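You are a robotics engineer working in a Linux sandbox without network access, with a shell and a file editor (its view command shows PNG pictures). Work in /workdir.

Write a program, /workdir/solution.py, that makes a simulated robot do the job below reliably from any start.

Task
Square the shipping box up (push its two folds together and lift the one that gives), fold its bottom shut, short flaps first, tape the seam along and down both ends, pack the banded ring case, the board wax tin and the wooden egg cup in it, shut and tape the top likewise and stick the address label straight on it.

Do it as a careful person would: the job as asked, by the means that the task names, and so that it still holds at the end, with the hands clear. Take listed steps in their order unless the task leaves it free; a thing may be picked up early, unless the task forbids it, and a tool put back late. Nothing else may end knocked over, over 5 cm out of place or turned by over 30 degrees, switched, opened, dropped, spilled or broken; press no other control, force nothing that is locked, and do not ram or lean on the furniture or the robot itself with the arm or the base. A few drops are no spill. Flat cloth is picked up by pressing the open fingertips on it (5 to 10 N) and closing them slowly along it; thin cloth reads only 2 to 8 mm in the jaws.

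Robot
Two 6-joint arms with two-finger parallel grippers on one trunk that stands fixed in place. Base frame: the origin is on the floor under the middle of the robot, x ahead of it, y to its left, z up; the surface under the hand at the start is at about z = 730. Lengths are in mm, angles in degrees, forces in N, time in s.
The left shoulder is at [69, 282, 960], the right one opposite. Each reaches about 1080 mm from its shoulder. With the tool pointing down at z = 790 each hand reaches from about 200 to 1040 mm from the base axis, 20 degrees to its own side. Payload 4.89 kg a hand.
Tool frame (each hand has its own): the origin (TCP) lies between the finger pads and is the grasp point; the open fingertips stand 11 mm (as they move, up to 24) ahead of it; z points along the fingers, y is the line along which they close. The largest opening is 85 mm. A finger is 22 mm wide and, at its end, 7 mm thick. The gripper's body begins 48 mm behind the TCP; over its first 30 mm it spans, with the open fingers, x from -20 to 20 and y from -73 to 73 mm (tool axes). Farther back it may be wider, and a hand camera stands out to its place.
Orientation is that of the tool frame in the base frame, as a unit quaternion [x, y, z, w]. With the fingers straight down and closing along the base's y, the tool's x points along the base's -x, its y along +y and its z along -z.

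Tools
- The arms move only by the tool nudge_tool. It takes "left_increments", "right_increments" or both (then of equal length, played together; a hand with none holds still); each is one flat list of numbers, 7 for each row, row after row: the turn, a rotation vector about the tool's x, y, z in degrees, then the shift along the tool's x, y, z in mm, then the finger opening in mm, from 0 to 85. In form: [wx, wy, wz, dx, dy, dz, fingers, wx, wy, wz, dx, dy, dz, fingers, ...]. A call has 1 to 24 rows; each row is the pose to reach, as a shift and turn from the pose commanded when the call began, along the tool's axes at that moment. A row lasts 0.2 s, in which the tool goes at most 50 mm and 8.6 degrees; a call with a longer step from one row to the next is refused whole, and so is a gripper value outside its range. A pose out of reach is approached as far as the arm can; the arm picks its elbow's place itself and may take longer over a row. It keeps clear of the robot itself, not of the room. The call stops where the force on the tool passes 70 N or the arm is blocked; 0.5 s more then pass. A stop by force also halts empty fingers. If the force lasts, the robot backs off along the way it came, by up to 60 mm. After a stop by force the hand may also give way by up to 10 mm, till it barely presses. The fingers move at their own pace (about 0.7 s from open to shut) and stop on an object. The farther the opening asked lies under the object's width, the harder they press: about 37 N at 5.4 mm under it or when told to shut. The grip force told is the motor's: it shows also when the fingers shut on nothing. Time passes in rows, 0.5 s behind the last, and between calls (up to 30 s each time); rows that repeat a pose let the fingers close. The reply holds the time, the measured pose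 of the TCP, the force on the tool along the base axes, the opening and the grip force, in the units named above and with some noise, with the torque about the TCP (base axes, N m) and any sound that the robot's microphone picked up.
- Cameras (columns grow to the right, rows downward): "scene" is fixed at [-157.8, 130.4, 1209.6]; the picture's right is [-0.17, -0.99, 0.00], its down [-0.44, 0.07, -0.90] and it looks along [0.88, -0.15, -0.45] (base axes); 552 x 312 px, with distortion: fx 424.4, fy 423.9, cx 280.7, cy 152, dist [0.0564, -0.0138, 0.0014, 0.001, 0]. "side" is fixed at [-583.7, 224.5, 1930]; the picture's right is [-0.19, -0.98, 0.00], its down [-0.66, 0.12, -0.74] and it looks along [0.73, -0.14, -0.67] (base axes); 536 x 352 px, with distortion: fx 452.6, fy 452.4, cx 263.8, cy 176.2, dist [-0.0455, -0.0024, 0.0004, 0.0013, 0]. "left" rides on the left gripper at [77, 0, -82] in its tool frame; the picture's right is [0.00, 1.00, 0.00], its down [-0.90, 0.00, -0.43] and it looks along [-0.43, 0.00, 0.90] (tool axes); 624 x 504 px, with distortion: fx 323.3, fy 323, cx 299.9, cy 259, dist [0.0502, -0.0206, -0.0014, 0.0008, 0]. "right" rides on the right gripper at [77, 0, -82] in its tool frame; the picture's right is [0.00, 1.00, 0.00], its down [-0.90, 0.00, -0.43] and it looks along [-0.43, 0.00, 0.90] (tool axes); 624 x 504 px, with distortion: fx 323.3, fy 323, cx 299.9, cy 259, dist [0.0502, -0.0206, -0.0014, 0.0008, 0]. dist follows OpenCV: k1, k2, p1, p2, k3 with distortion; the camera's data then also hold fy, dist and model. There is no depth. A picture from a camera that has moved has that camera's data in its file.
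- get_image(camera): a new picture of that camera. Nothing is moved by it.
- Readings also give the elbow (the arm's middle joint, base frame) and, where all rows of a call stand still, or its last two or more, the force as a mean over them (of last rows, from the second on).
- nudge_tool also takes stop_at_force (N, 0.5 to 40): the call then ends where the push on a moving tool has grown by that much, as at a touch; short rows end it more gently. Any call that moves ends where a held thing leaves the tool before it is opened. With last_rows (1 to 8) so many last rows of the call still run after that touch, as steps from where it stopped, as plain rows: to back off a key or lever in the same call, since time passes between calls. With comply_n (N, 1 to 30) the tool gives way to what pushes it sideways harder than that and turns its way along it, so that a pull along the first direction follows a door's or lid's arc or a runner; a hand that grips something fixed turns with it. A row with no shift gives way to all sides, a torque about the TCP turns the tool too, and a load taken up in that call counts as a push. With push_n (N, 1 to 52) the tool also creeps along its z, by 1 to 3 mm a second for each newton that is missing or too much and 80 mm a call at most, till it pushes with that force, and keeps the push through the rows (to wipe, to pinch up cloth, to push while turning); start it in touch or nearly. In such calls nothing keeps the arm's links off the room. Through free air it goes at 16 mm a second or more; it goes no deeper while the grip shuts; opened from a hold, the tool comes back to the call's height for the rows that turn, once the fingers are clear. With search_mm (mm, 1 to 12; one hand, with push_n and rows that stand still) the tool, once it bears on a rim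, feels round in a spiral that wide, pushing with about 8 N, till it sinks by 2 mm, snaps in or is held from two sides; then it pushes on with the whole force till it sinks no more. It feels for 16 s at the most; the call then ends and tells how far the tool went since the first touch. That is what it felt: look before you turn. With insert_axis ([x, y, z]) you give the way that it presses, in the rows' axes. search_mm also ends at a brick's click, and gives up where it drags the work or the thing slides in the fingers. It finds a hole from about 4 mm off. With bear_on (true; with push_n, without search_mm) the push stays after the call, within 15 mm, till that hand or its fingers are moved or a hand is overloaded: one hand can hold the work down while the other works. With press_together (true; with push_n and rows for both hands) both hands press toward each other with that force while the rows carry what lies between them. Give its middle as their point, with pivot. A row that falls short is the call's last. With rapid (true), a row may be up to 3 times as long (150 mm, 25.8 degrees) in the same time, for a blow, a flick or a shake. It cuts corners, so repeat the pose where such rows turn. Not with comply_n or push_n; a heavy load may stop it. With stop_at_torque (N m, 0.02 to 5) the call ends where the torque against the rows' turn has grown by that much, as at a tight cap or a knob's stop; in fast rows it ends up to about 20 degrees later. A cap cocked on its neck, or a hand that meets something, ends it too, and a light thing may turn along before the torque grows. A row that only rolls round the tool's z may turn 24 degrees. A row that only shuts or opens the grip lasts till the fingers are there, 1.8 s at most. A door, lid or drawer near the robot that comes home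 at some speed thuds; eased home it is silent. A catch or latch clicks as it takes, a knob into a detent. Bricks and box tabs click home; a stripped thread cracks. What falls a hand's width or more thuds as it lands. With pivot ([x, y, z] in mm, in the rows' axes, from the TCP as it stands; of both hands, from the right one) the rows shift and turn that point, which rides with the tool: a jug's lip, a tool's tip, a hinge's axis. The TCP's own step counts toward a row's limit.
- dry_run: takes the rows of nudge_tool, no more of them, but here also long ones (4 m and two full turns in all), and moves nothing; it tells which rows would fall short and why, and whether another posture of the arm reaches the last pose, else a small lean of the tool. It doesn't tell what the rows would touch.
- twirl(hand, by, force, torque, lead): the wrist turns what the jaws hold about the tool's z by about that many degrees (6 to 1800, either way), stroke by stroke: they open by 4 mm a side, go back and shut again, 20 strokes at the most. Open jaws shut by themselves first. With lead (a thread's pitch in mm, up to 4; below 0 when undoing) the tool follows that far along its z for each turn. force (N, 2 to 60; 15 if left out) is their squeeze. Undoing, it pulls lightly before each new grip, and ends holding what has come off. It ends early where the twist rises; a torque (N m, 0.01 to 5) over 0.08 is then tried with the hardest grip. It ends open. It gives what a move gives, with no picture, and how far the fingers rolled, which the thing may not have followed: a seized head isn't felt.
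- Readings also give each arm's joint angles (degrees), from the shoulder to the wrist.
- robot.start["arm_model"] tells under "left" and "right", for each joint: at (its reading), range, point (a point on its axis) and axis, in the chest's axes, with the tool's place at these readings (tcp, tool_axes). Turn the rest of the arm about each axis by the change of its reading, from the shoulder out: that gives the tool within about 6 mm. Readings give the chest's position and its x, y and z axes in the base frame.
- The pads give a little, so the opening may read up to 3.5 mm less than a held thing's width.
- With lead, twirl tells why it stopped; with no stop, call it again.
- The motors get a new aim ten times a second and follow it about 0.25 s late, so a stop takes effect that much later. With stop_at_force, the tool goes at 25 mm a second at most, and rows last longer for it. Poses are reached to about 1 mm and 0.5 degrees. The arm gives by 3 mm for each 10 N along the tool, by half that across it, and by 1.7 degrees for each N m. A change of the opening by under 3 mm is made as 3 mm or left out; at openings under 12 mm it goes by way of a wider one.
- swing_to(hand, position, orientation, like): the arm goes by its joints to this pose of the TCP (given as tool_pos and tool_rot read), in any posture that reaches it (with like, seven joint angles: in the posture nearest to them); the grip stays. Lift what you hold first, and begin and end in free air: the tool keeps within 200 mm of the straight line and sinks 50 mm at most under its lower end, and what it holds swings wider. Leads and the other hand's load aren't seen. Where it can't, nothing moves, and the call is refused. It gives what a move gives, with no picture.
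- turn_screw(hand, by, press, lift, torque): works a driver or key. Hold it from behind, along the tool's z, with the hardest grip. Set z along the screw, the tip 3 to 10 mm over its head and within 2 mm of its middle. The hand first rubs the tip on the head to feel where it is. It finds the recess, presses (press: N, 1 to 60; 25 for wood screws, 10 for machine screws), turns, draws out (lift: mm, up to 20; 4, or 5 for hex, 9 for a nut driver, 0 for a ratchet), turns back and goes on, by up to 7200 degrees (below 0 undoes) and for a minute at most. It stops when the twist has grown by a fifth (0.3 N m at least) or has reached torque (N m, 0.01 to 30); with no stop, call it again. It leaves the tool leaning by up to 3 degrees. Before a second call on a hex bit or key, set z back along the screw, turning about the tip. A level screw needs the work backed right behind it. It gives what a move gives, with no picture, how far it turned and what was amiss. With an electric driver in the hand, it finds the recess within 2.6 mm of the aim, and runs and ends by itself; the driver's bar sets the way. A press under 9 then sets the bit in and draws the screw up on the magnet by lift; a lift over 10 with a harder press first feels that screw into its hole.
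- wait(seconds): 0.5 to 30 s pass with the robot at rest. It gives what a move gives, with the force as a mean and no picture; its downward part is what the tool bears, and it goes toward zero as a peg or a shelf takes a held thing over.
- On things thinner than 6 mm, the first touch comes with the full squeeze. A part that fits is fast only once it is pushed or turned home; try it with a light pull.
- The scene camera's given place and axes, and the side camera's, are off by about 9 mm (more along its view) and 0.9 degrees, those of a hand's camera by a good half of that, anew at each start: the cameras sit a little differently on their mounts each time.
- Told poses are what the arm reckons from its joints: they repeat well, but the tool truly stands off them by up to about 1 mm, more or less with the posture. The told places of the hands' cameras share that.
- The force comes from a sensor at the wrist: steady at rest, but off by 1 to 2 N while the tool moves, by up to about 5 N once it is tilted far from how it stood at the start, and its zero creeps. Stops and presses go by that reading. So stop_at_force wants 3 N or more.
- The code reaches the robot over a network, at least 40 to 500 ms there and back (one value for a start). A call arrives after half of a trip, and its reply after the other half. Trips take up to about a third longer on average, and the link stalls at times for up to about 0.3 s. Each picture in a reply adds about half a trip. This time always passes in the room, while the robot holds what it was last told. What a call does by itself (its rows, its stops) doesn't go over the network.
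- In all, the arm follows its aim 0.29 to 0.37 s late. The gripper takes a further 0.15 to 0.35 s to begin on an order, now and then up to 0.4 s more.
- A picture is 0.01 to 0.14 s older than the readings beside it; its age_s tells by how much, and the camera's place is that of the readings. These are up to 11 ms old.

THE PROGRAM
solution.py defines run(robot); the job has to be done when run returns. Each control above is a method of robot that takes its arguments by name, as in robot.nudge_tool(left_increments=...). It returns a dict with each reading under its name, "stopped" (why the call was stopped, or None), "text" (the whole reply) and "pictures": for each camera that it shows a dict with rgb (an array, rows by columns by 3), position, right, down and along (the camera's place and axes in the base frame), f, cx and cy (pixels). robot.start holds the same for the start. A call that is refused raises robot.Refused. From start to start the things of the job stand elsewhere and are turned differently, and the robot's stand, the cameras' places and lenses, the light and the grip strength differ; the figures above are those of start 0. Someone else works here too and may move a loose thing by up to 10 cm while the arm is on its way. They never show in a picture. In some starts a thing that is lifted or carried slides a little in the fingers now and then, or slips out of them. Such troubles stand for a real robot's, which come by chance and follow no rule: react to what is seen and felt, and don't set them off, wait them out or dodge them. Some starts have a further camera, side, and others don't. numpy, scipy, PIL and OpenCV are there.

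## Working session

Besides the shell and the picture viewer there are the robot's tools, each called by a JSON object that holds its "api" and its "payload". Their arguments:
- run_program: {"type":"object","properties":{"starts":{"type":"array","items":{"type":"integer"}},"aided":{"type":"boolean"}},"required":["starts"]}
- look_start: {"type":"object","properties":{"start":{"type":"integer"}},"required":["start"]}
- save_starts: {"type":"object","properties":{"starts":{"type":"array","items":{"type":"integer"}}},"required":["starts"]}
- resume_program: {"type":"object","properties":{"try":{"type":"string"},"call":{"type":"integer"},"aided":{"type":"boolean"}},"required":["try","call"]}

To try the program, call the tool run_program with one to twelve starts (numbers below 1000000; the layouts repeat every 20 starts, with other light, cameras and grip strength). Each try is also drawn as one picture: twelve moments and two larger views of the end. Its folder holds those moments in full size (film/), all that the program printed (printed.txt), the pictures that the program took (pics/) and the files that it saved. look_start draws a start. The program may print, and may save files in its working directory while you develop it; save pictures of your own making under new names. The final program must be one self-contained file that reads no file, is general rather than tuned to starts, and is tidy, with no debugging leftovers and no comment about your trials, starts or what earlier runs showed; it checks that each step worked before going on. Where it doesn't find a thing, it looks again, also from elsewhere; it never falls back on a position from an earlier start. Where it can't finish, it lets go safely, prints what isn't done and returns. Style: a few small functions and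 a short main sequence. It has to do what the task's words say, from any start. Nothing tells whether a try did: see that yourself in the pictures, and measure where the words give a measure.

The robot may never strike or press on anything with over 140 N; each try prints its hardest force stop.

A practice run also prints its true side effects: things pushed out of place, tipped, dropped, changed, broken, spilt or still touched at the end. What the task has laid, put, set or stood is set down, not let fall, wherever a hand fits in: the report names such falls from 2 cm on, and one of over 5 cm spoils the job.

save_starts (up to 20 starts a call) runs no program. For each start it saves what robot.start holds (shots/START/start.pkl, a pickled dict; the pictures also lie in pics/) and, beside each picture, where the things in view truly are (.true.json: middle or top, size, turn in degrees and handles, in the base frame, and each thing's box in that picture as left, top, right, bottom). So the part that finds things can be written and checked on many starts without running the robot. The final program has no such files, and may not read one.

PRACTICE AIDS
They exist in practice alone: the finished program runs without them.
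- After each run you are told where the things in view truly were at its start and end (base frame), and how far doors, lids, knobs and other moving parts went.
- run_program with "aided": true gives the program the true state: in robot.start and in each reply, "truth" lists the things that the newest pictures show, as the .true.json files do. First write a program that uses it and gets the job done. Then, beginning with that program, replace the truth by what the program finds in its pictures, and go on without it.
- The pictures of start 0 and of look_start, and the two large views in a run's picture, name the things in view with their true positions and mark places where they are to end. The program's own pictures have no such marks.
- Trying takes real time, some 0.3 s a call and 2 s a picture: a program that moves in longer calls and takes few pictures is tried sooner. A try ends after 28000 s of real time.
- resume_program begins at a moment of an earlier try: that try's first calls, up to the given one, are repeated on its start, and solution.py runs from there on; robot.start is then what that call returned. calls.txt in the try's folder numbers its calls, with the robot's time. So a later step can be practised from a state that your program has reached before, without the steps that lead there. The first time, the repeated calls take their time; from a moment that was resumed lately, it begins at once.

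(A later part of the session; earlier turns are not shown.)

```bash
cd /workdir; for f in e3 e4 e6 e20 e22 e24 e25 e27; do echo "------ $f"; cat dev/$f.py; done; echo; echo ---- cam; cat dev/cam.py; echo --- lay; cat dev/lay.py; echo --- mont; cat dev/mont.py; echo --- zoom; cat dev/zoom.py
```

```text
------ e3
def run(robot):
    b=Bot(robot)
    t=truth(robot.start)['shipping box']
    Rb=rz(t['yaw']); o=np.array(t['centre'][:2]+[730.])
    P=lambda x,y,z: o+Rb@[x,y,z]
    V=lambda x,y,z: Rb@np.array([x,y,z],float)
    RL=frame(V(0,0,-1),x=V(-1,0,0)); RR=frame(V(0,0,-1),x=V(1,0,0))
    b.grip={'left':40,'right':40}
    b.play({'left':b.path('left',[tip(P(-109,0,150),RL,40),tip(P(-109,0,2),RL,40)],30),'right':b.path('right',[tip(P(245,0,150),RR,40),tip(P(245,0,2.5),RR,40)],30)})
    def rep(a):
        b.last=robot.wait(seconds=0.5)
        print(a,F(b,'left')@Rb,F(b,'right')@Rb,(b.meas('left')[:3,3]-o)@Rb,(b.meas('right')[:3,3]-o)@Rb,end=''); return parts(robot)
    x0=232
    b.play({'left':b.path('left',[tip(P(-99,0,2),RL,40)],4),'right':b.path('right',[tip(P(x0-12,0,2.5),RR,40)],4)}); rep(0)
    for a,over in [(4,20),(7,14),(12,8),(20,4),(30,2)]:
        A=np.radians(a)
        b.play({'left':b.path('left',[tip(P(-109+over/2,0,2),RL,40)],4),'right':b.path('right',[tip(P(x0-130+130*np.cos(A)-over/2,0,130*np.sin(A)-3-a*0.2),RR,40)],4)}); rep(a)
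    s,c=np.sin(np.radians(22)),np.cos(np.radians(22))
    RL2=frame(V(s,0,-c),x=V(-1,0,0))
    b.go('left',tip(P(-108,0,6),RL2,40))
    for a in [45,60,75,90,100,110]:
        A=np.radians(a)
        b.go('right',tip(P(x0-130+130*np.cos(A),0,130*np.sin(A)-15),RR,40),v=8); rep(a)
    b.go('right',tip(P(130,0,120),RR,40),v=8); rep('off')
    b.go('right',tip(P(250,0,100),RR,40),v=8); rep('off')
    robot.wait(seconds=5); parts(robot)
    robot.wait(seconds=20); parts(robot)
------ e4
def run(robot):
    b=Bot(robot)
    Rb=rz(-60); o=np.array([640,18,730.])
    P=lambda x,y,z: o+Rb@[x,y,z]
    V=lambda x,y,z: Rb@np.array([x,y,z],float)
    def rep(a):
        b.last=robot.wait(seconds=0.5)
        print(a,F(b,'left')@Rb,F(b,'right')@Rb,end=''); return parts(robot)
    RR=frame(V(0,0,-1),x=V(1,0,0))
    RL=frame(V(0,.866,-.5),x=V(0,0,1))
    b.go('left',pose(b.cmd['left'][:3,3]+V(-10,0,220),b.cmd['left'][:3,:3]))
    b.go('left',tip(P(-40,-170,200),RL),tip(P(-40,-150,40),RL),tip(P(-40,-98,25),RL),grip=0,v=30)
    b.go('left',tip(P(-40,-98,0),RL),v=2,stop_at_force=5); rep('pin'); print(b.last['left_joint angles'])
    b.go('left',pose(b.cmd['left'][:3,3]+[0,0,-1],RL)); rep('pin')
    def at(a):
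        A=np.radians(a); return tip(P(95+130*np.cos(A)+15,0,130*np.sin(A)-10),RR,40)
    def at2(a):
        A=np.radians(a); return tip(P(95+120*np.cos(A)+11+3*np.sin(A),0,120*np.sin(A)+3-3*np.cos(A)),RR,40)
    for top in (100,115,130,145):
        b.go('right',*[(at(a) if a<100 else at2(a)) for a in range(55,top+1,5)],v=15); rep(top)
        b.go('right',*[(at(a) if a<100 else at2(a)) for a in range(top,49,-5)],v=15); rep('off')
------ e6
def clamp(B, lean, gap, opening=50):
    """Hands on the two end walls of the box at B (z up), `gap` off them."""
    out={}
    for h in HANDS:
        s=1 if (B[1,0]>0)==(h=='left') else -1
        out[h]=B@turn('x',lean)@tool((s*(95+gap),0,0),14,0 if s>0 else 180,opening,edge=-11)
    return out
def run(robot):
    a=Arms(robot)
    B0=place(640,20,730,-59)
    a.move(left=[shift(0,0,8)@a.aim['left'],B0@shift(0,-90,20)@inv(B0)@a.aim['left'],B0@shift(-60,-90,200)@inv(B0)@a.aim['left']],right=B0@shift(40,0,100)@inv(B0)@a.aim['right'])
    a.settle()
    B=B0@shift(13,0,65)
    c=clamp(B,60,40)
    a.move(opening=50,**{h:[shift(0,0,120)@c[h],c[h]] for h in HANDS}); rep(a,'near',B)
    print(a.reply['left_joint angles'],a.reply['right_joint angles'])
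    for g in (8,0,-2,-3):
        a.move(step=6,**clamp(B,60,g)); rep(a,g,B)
    hold={h:inv(B)@a.aim[h] for h in HANDS}
    W=place(650,-80,730,-90)
    way=[shift(0,0,80)@B]+[W@shift(0,0,150)@turn('x',-t) for t in (0,30,60,90)]+[W@shift(0,0,120)@turn('x',-90)]
    for k,P in enumerate(way):
        a.move(step=20,swing=6,**{h:P@hold[h] for h in HANDS}); rep(a,k,W)
    print(a.reply['left_joint angles'],a.reply['right_joint angles'])
    E=W@shift(0,0,111.5)@turn('x',-90)
    a.move(step=4,**{h:E@hold[h] for h in HANDS}); rep(a,'down',W)
    a.move(step=5,**clamp(W@shift(0,0,111.5),-30,25)); rep(a,'open',W)
    a.move(**{h:shift(0,0,200)@a.aim[h] for h in HANDS}); rep(a,'up',W)
------ e20
def run(robot):
    a=Arms(robot)
    B=place(641,-82,841.5,135)
    a.opening['right']=0; a.opening['left']=50
    def P(x,z,lean,normal=0,force=0,yaw=0,roll=0):
        C=B@shift(x,0,z)
        return C@turn('z',yaw)@turn('x',roll)@inv(C)@roller(B,x,z,lean,normal,force)
    def where(): 
        T=inv(B)@a.pose('right')@inv(GRIP); return T[:3,3], round(float(np.degrees(np.arctan2(T[0,2],T[0,0]))),1)
    a.move(right=P(-130,-14,-30),step=15); a.rest(); F0=a.force('right')
    def R(tag,cam=None):
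        a.rest(); F=(a.force('right')-F0)@B[:3,:3]; print(f"{tag} {where()} F{F} L{a.force('left')@B[:3,:3]}")
        if cam: robot.get_image(camera=cam)
        return F
    W=-112.4
    for z0,z1,f in ((-25,-8,2),(-8,9,3.2),(9,26,4.5),(26,42,7)):
        a.move(right=P(W,z0,-30,-90,f,-2.7),step=3); a.move(right=P(W,z1,-30,-90,f,-2.7),step=3); R(f)
    a.move(right=[P(W+12+12*sin(s),45+13*cos(s),5+s*.38,s,8,s*.03) for s in range(-90,1,10)]+[P(-70,58.5,8,0,10)],step=4,swing=4); F=R('top','scene')
    hold=lambda z,x=0: B@tool((x,-56,z),40,-90,85,edge=11)
    on=P(-70,58.5,8,0,10)
    a.move(left=shift(0,0,10)@a.aim['left'],right=on,step=4)
    a.move(left=[shift(0,0,20)@a.aim['left'],hold(75)],opening=85,step=20)
    a.move(left=[hold(35),hold(35,3)],right=on,step=5)
    x=-70
    for f,ro in ((3.5,0),(10,2),(10,-2),(10,4),(10,-4)):
        z=58.5+abs(ro)*.42
        a.move(right=[P(x-2,62,15,roll=ro),P(x-2,z,15,0,f,roll=ro),P(x+26,z,15,0,f,roll=ro)],step=4,swing=4); R((f,ro))
        a.move(right=P(x+26,85,15),step=6); robot.get_image(camera='scene')
        a.move(right=[P(x-5,62,15),P(x-5,58.5,15,0,10),P(x+26,58.5,15,0,10)],step=4,swing=4)
        x+=26
    a.move(right=P(x,85,15),step=6); robot.get_image(camera='scene')
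    a.move(right=[P(x-5,62,15),P(x-5,58.5,15,0,10),P(96,58.5,30,0,10)],step=4,swing=4); R('top')
    W=108
    for s0 in (0,30,60):
        a.move(right=[P(W-12+12*sin(s),46.5+12*cos(s),30+s*.37,s,7,-s*.03) for s in range(s0+10,s0+31,10)],step=4,swing=4); R('corner')
    a.move(right=P(W,33,63,90,7,-2.7),step=4,swing=4); F=R('down')
    W+=np.clip(F[0]-7,-5,5)*.9
    a.move(right=P(W,33,63,90,7,-2.7),step=4,swing=4); F=R('down')
    a.move(right=P(W,-14,63,90,7,-2.7),step=4,swing=4); R('down')
    a.move(right=P(135,-14,63),step=4,swing=4); R('away')
    a.move(left=[hold(60),hold(80),B@tool((150,-110,70),35,-60,85)],right=P(135,-14,63),step=10); R('look','left')
------ e22
def carry(a,B,way,lean=0,tag=''):
    a.move(opening=50,**seq(up(clamp(B,lean,30),150),clamp(B,lean,30)))
    a.move(step=6,**clamp(B,lean,-2)); rep(a,tag+' clamp',B)
    hold={h:inv(B)@a.aim[h] for h in HANDS}
    a.move(step=15,swing=6,**{h:[P@hold[h] for P in way[:-1]] for h in HANDS}); rep(a,tag+' air',B)
    a.move(step=4,**{h:way[-1]@hold[h] for h in HANDS}); rep(a,tag+' set',B)
    off={h:way[-1]@inv(B)@T for h,T in clamp(B,lean,30).items()}
    a.move(step=6,**off)
    a.move(**up(off,150)); a.settle(); rep(a,tag+' free',B)
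def run(robot):
    a=Arms(robot)
    B=place(641,-82,841.5,135)
    a.opening['right']=0
    G=place(1013,-204,757,55.5)
    a.move(left=[shift(0,60,120)@a.aim['left'],tool((600,250,1050),0,90,85)],right=shift(0,0,170)@a.aim['right'],step=25)
    a.move(right=[roller(B,0,200,20),shift(-100,-60,230)@G@grasp(44),shift(0,0,120)@G@grasp(44)],step=25,swing=6)
    robot.get_image(camera='right')
    a.move(right=shift(0,0,25)@G@grasp(44),step=20); rep(a,'above',cam=None)
    a.move(right=G@grasp(44),step=4); rep(a,'down',cam=None)
    a.move(right=G@grasp(44),opening=50)
    a.move(right=[shift(0,0,120)@G@grasp(44),shift(-100,-60,230)@G@grasp(44)],step=25); a.settle()
    t=truth(robot.get_image(camera='right')); print(t.get('red tape gun'))
    S=place(641,-82,730,-45); W=place(641,-82,730,-85)
    carry(a,S@shift(z=111.5),[S@shift(z=135),W@shift(z=135)]+[W@shift(z=135)@turn('x',-t) for t in (30,60,90)]+[W@shift(z=80)@turn('x',-90),W@shift(z=68.5)@turn('x',-90)],50,'flip2')
    carry(a,W@shift(z=68.5),[W@shift(z=110)]+[W@shift(z=110)@turn('x',-t) for t in (30,60,90)]+[W@shift(z=60)@turn('x',-90),W@shift(z=49)@turn('x',-90)],55,'flip3')
    carry(a,W@shift(z=49),[W@shift(z=60),S@shift(z=60),S@shift(z=49)],0,'turn')
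    a.move(left=tool((560,-20,1050),0,45,85)@shift(-80),right=tool((800,-330,1000),0,180,85),opening=85)
    for c in ('left','right','scene'):
        t=truth(robot.get_image(camera=c))
        print(c,{k:(v.get('centre',v.get('top')),v.get('yaw'),v.get('tilt'),v.get('now')) for k,v in t.items()})
------ e24
def pack(a,h,p,top,side,width,S,x,y,th,lean,tilt,floor,half):
    hold=tool((0,0,top-12),lean,0,width)
    G=place(*p,TABLE,side)@hold
    P=S@place(x,y,floor+half*abs(sin(tilt)),th)@turn('x',tilt)@hold
    print(joints(h,G),joints(h,P))
    a.move(opening=85,**{h:[shift(z=200)@G,shift(z=50)@G]}); a.robot.get_image(camera=h); a.move(step=15,**{h:G})
    a.move(opening=width-4,**{h:G}); print('grip',a.width(h),a.reply[h+'_finger_force'])
    a.move(step=25,**{h:[shift(z=200)@G,shift(z=190)@P]}); a.robot.get_image(camera=h)
    for z in (100,50,15):
        if a.move(step=10,touch=6,**{h:shift(z=z)@P}): print('touched')
        rep(a,z,S,None)
    a.move(step=3,touch=4,**{h:P}); print('touch at',(inv(S)@a.pose(h))[2,3]-(inv(S)@P)[2,3])
    a.move(opening=width+6,**{h:a.aim[h]}); rep(a,'open',S); a.robot.get_image(camera=h)
    a.move(step=10,**{h:shift(z=100)@P});a.move(**{h:shift(z=220)@P}); t=rep(a,'out',S,h)
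    print({k:(apply(inv(S),v.get('centre',v.get('top'))),v.get('yaw'),v.get('tilt')) for k,v in t.items() if 'now' not in v})
    return t['shipping box']['centre'][2]<780
def run(robot):
    a=Arms(robot)
    S=place(641,-81,730,-46)
    a.move(left=tool((600,250,1050),0,-90,85),right=tool((750,-380,1050),0,180,85),opening=0)
    for lean,side,roll in ((65,200,0),(75,200,180)):
        T=lambda z: tool((800,-230,730+z),lean,side,0,roll)
        print(joints('right',T(50)))
        a.move(right=[T(200),T(60)]); a.move(right=T(15),step=4,touch=4); a.rest()
        print(lean,roll,(a.pose('right')@shift(z=fingertips(0)))[2,3]-730,a.force('right'),a.reply['right_ft_torque'])
        a.move(right=T(250))
    if not pack(a,'right',(872,-371),37,-71,50,S,44,-7,-52,-18,13,8,25): return
    a.move(right=tool((750,-380,1050),0,180,85))
    if not pack(a,'left',(480,115),28,70,56,S,-45,26,117,-18,13,16,28): return
    pack(a,'left',(539,216),40,-140,46,S,-24,-34,-101,-14,0,5,0)
------ e25
GRIP=UPRIGHT@shift(-141.5,50.5,0)@grasp(50)
def tape(a,B,skew):
    def P(x,z,lean,normal=0,force=0):
        C=B@shift(x,0,z)
        return C@turn('z',skew*abs(sin(normal)))@inv(C)@roller(B,x,z,lean,normal,force)
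    def where(): 
        T=inv(B)@a.pose('right')@inv(GRIP); return T[:3,3], round(float(np.degrees(np.arctan2(T[0,2],T[0,0]))),1)
    a.move(right=[P(-170,90,-20,-90),P(-135,-12,-25,-90)],step=20,swing=6); a.rest(); F0=a.force('right')
    def R(tag,cam=None):
        a.rest(); F=(a.force('right')-F0)@B[:3,:3]; print(f"{tag} {where()} F{F} L{a.force('left')@B[:3,:3]}")
        if cam: parts(a.robot,cam)
        return F
    a.robot.get_image(camera='right')
    W=-110
    a.move(right=P(W,-12,-25,-90,3),step=3); F=R('touch')
    W+=np.clip(F[0]+3,-5,5)*1.2
    a.move(right=P(W,-12,-25,-90,7),step=3); F=R('press')
    a.move(right=P(W,42,-25,-90,7),step=4); R('up')
    a.move(right=[P(W+12+12*sin(s),45+13*cos(s),5+s*.33,s,8) for s in range(-90,1,10)]+[P(-70,58.5,8,0,10)],step=4,swing=4); F=R('top','scene')
    hold=lambda z,x=0: B@tool((x,-56,z),40,-90,85,edge=11)
    on=P(-70,58.5,8,0,10)
    a.move(left=shift(0,0,10)@a.aim['left'],right=on,step=4)
    a.move(left=[shift(0,0,20)@a.aim['left'],hold(75)],opening=85,step=20)
    a.move(left=[hold(35),hold(35,3)],right=on,step=5); R('held')
    a.move(right=[P(20,58.5,8,0,10),P(W+206,58.5,30,0,10)],step=7,swing=4); R('top')
    W+=220
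    for s0 in (0,30,60):
        a.move(right=[P(W-12+12*sin(s),46.5+12*cos(s),30+s*.37,s,7) for s in range(s0+10,s0+31,10)],step=4,swing=4); R('corner')
    a.move(right=P(W,33,63,90,7),step=4,swing=4); F=R('down')
    W+=np.clip(F[0]-7,-5,5)*.9
    a.move(right=P(W,33,63,90,7),step=4,swing=4); F=R('down')
    a.move(right=P(W,-12,63,90,7),step=4,swing=4); R('down','scene')
    a.move(right=[P(135,-12,63,90),P(225,-12,55,90)],step=7,swing=4); R('away','right')
    a.move(left=[hold(60),hold(80),B@tool((150,-110,70),35,-60,85)],step=10); R('look','left')
def run(robot):
    a=Arms(robot)
    B=place(641,-81,777,134)
    a.move(opening=0,**seq(up(folder(B,0,off=25),120)))
    shut(a,B)
    G=place(1014,-206,757,56)
    a.move(right=[shift(-100,-60,230)@G@grasp(50),shift(0,0,120)@G@grasp(50)],opening=50); a.move(right=G@grasp(50),step=15); rep(a,'at gun',cam=None)
    a.move(right=G@grasp(50),opening=0); print(a.width('right'));rep(a,'gripped',cam=None); robot.get_image(camera='right')
    a.move(right=[shift(0,0,150)@G@grasp(50),shift(-100,-60,230)@G@grasp(50)],step=20); robot.get_image(camera='right')
    tape(a,B,2.7)
    a.move(left=[shift(0,60,120)@a.aim['left'],tool((600,250,1050),0,90,85)],right=shift(0,0,170)@a.aim['right'],step=25)
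    a.move(right=[roller(B,0,200,20),shift(-100,-60,230)@G@grasp(50),shift(0,0,120)@G@grasp(50)],step=25,swing=6)
    a.move(right=shift(0,0,25)@G@grasp(50),step=20)
    a.move(right=G@grasp(50),step=4); rep(a,'down',cam=None)
    a.move(right=G@grasp(50),opening=50)
    a.move(right=[shift(0,0,120)@G@grasp(50),shift(-100,-60,230)@G@grasp(50)],step=25); rep(a,'end')
------ e27
def run(robot):
    a=Arms(robot)
    L=place(680,264,805,68); S=place(645,-85,824,-43.5)
    def lab(tag,cam='right',Fr=L):
        a.rest(); t=truth(robot.get_image(camera=cam)); l=t.get('address label'); f=t.get('label feeder'); b=t.get('shipping box')
        print(tag,a.force('left')@Fr[:3,:3],a.force('right')@Fr[:3,:3],a.width('left'),l and (apply(inv(Fr),l['centre']),l['yaw'],l['tilt'],l['foot_top_z']),f and f['centre'],b and (b['centre'],b['yaw']))
    V=dview('right',apply(L,(-190,-270,190)),apply(L,(-80,0,30)))
    T=lambda x,z,lean=50: L@tool((x,0,z),lean,180,0,90)
    a.move(right=V,left=[T(-140,150),T(-100,32)],opening=40); a.move(right=V,opening=85)
    a.move(left=T(-64,6),step=8); lab('at')
    a.move(left=T(-64,6),opening=0); lab('shut')
    for s in (6,12,20,30,45,70,100,140):
        a.move(left=T(-64+.27*s,6+.64*s),step=3 if s<50 else 8); lab(s)
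    a.move(left=T(-40,190),step=20); lab('free')
    P=lambda x,z,lean=50: S@tool((x,32,z),lean,180,0,90)
    a.move(right=tool((780,-330,1050),0,180,85))
    a.move(left=P(15,170),step=20,swing=5)
    a.move(right=dview('right',apply(S,(230,-130,170)),apply(S,(0,30,50)))); lab('over',Fr=S)
    for z in (135,126):
        a.move(left=P(16,z),step=5); lab(z,Fr=S)
    for t in (52,42,32,22,12,3):
        a.move(left=P(80-144*cos(t),144*sin(t)),step=5); lab(t,Fr=S)
    R=lambda x,z: S@tool((x,32,z),15,0,36,edge=-11)
    a.move(right=R(65,40),opening=36)
    for x in (68,40,12):
        a.move(right=[R(x,10),R(x,-4)],step=5); lab(('press',x),'left',S)
        if x!=12: a.move(right=R(x,10),step=8)
    a.move(left=P(-64,7),opening=20); lab('open',Fr=S)
    for d in (8,16,30):
        a.move(left=P(-64-d*.9,7+d*.3),step=3); lab(('back',d),Fr=S)
    a.move(left=[P(-150,100),P(-200,200)],opening=85)
    a.move(right=R(12,20),step=8); a.move(right=R(-20,130)); lab('before tab',Fr=S)
    for x in (-15,-42,-70):
        a.move(right=[R(x,20),R(x,-4)],step=8); a.move(right=R(x,15),step=8)
    a.move(right=S@tool((0,30,130),-20,0,85),opening=85); lab('end',Fr=S)

---- cam
import numpy as np, cv2, json
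def loadpic(f):
    c=json.load(open(f[:-4]+'.json')); c={k:(np.array(v) if isinstance(v,list) else v) for k,v in c.items()}
    c['rgb']=cv2.imread(f)[:,:,::-1].copy(); return c
def project(c,P):
    P=np.asarray(P,float); d=P-c['position']; z=d@c['along']; x=d@c['right']/z; y=d@c['down']/z
    k1,k2,p1,p2,k3=c['dist']; r=x*x+y*y; s=1+r*(k1+r*(k2+r*k3))
    return np.stack([c['cx']+c['f']*(x*s+2*p1*x*y+p2*(r+2*x*x)),c['cy']+c['fy']*(y*s+p1*(r+2*y*y)+2*p2*x*y)],-1)
def ortho(c,o,ex,ey,xr,yr,s=2):
    xs=np.arange(xr[0],xr[1],1/s); ys=np.arange(yr[1],yr[0],-1/s)
    P=np.array(o,float)+xs[None,:,None]*np.array(ex)+ys[:,None,None]*np.array(ey)
    uv=project(c,P).astype(np.float32)
    return cv2.remap(c['rgb'][:,:,::-1],uv[...,0],uv[...,1],cv2.INTER_CUBIC)
def grid(im,xr,yr,s,step=20):
    im=im.copy()
    for x in range(int(np.ceil(xr[0]/step))*step,xr[1],step):
        for y in range(int(np.ceil(yr[0]/step))*step,yr[1],step):
            cv2.drawMarker(im,(int((x-xr[0])*s),int((yr[1]-y)*s)),(255,255,0),0,5,1)
        cv2.putText(im,str(x),(int((x-xr[0])*s)-10,12),0,0.4,(0,255,255),1)
    for y in range(int(np.ceil(yr[0]/step))*step,yr[1],step): cv2.putText(im,str(y),(0,int((yr[1]-y)*s)+4),0,0.4,(0,255,255),1)
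    return im
--- lay
import sys; sys.path.insert(0,'/workdir/dev')
from cam import *
import glob
np.set_printoptions(precision=0,suppress=True)
E1=np.array([.7071,-.7071,0]);E2=np.array([.7071,.7071,0])
def things(i):
    d={}
    for f in glob.glob(f'/workdir/shots/{i}/pics/*.true.json'):
        for t in json.load(open(f))['things']: d[t['name']]=t
    return d
def roll(i):
    d=things(i)
    return np.array(d['wrapping paper roll']['centre'][:2]+[730.]) if 'wrapping paper roll' in d else np.array([796,399,730.])
if __name__=='__main__':
    out=[]
    for i in range(20):
        d=things(i); o=roll(i)
        s=f'{i} roll {o[:2]} '
        for n in ('shipping box','banded ring case','board wax tin','wooden egg cup','label feeder','red tape gun','packing leaflet'):
            if n in d:
                p=np.array(d[n]['centre'])-o
                if n=='shipping box': a=np.radians(d[n]['yaw']); p=p+65*np.array([np.cos(a),np.sin(a),0])
                s+=f" {n.split()[-1]} {p@E1:.0f},{p@E2:.0f},{d[n]['yaw']+45:.0f}"
        print(s)
    for i in (1,2,4,12,13,18):
        c=loadpic(f'/workdir/shots/{i}/pics/000_{"scene" if i!=18 else "right"}.png')
        out.append(grid(ortho(c,roll(i),E1,E2,(-150,850),(-600,150),0.62),(-150,850),(-600,150),0.62,100))
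    cv2.imwrite('/workdir/tmp/a.png',np.vstack([np.hstack(out[:3]),np.hstack(out[3:])]))
--- mont
import sys, cv2, numpy as np
def mont(files, out, cols, scale=1.0, labels=None):
    ims=[cv2.imread(f) if isinstance(f,str) else f for f in files]
    ims=[cv2.resize(i,None,fx=scale,fy=scale,interpolation=cv2.INTER_CUBIC if scale>1 else cv2.INTER_AREA) for i in ims]
    h=max(i.shape[0] for i in ims); w=max(i.shape[1] for i in ims)
    rows=(len(ims)+cols-1)//cols
    M=np.zeros((rows*h,cols*w,3),np.uint8)
    for k,i in enumerate(ims):
        r,c=divmod(k,cols)
        M[r*h:r*h+i.shape[0],c*w:c*w+i.shape[1]]=i
        t=labels[k] if labels else (files[k][-24:] if isinstance(files[k],str) else str(k))
        cv2.putText(M,t,(c*w+3,r*h+14),0,0.45,(0,0,0),3);cv2.putText(M,t,(c*w+3,r*h+14),0,0.45,(0,255,255),1)
    cv2.imwrite(out,M)
if __name__=='__main__':
    mont(sys.argv[4:],sys.argv[1],int(sys.argv[2]),float(sys.argv[3]))
--- zoom
import cv2,numpy as np,sys
out,cols,sc,x0,y0,x1,y1=sys.argv[1],int(sys.argv[2]),float(sys.argv[3]),*map(int,sys.argv[4:8])
ims=[]
for f in sys.argv[8:]:
    im=cv2.resize(cv2.imread(f)[y0:y1,x0:x1],None,fx=sc,fy=sc,interpolation=cv2.INTER_CUBIC)
    cv2.putText(im,f.split('/')[-1][:-4],(2,12),0,.45,(0,255,255),1); ims.append(im)
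while len(ims)%cols: ims.append(0*ims[0])
cv2.imwrite(out,np.vstack([np.hstack(ims[i:i+cols]) for i in range(0,len(ims),cols)]))
```

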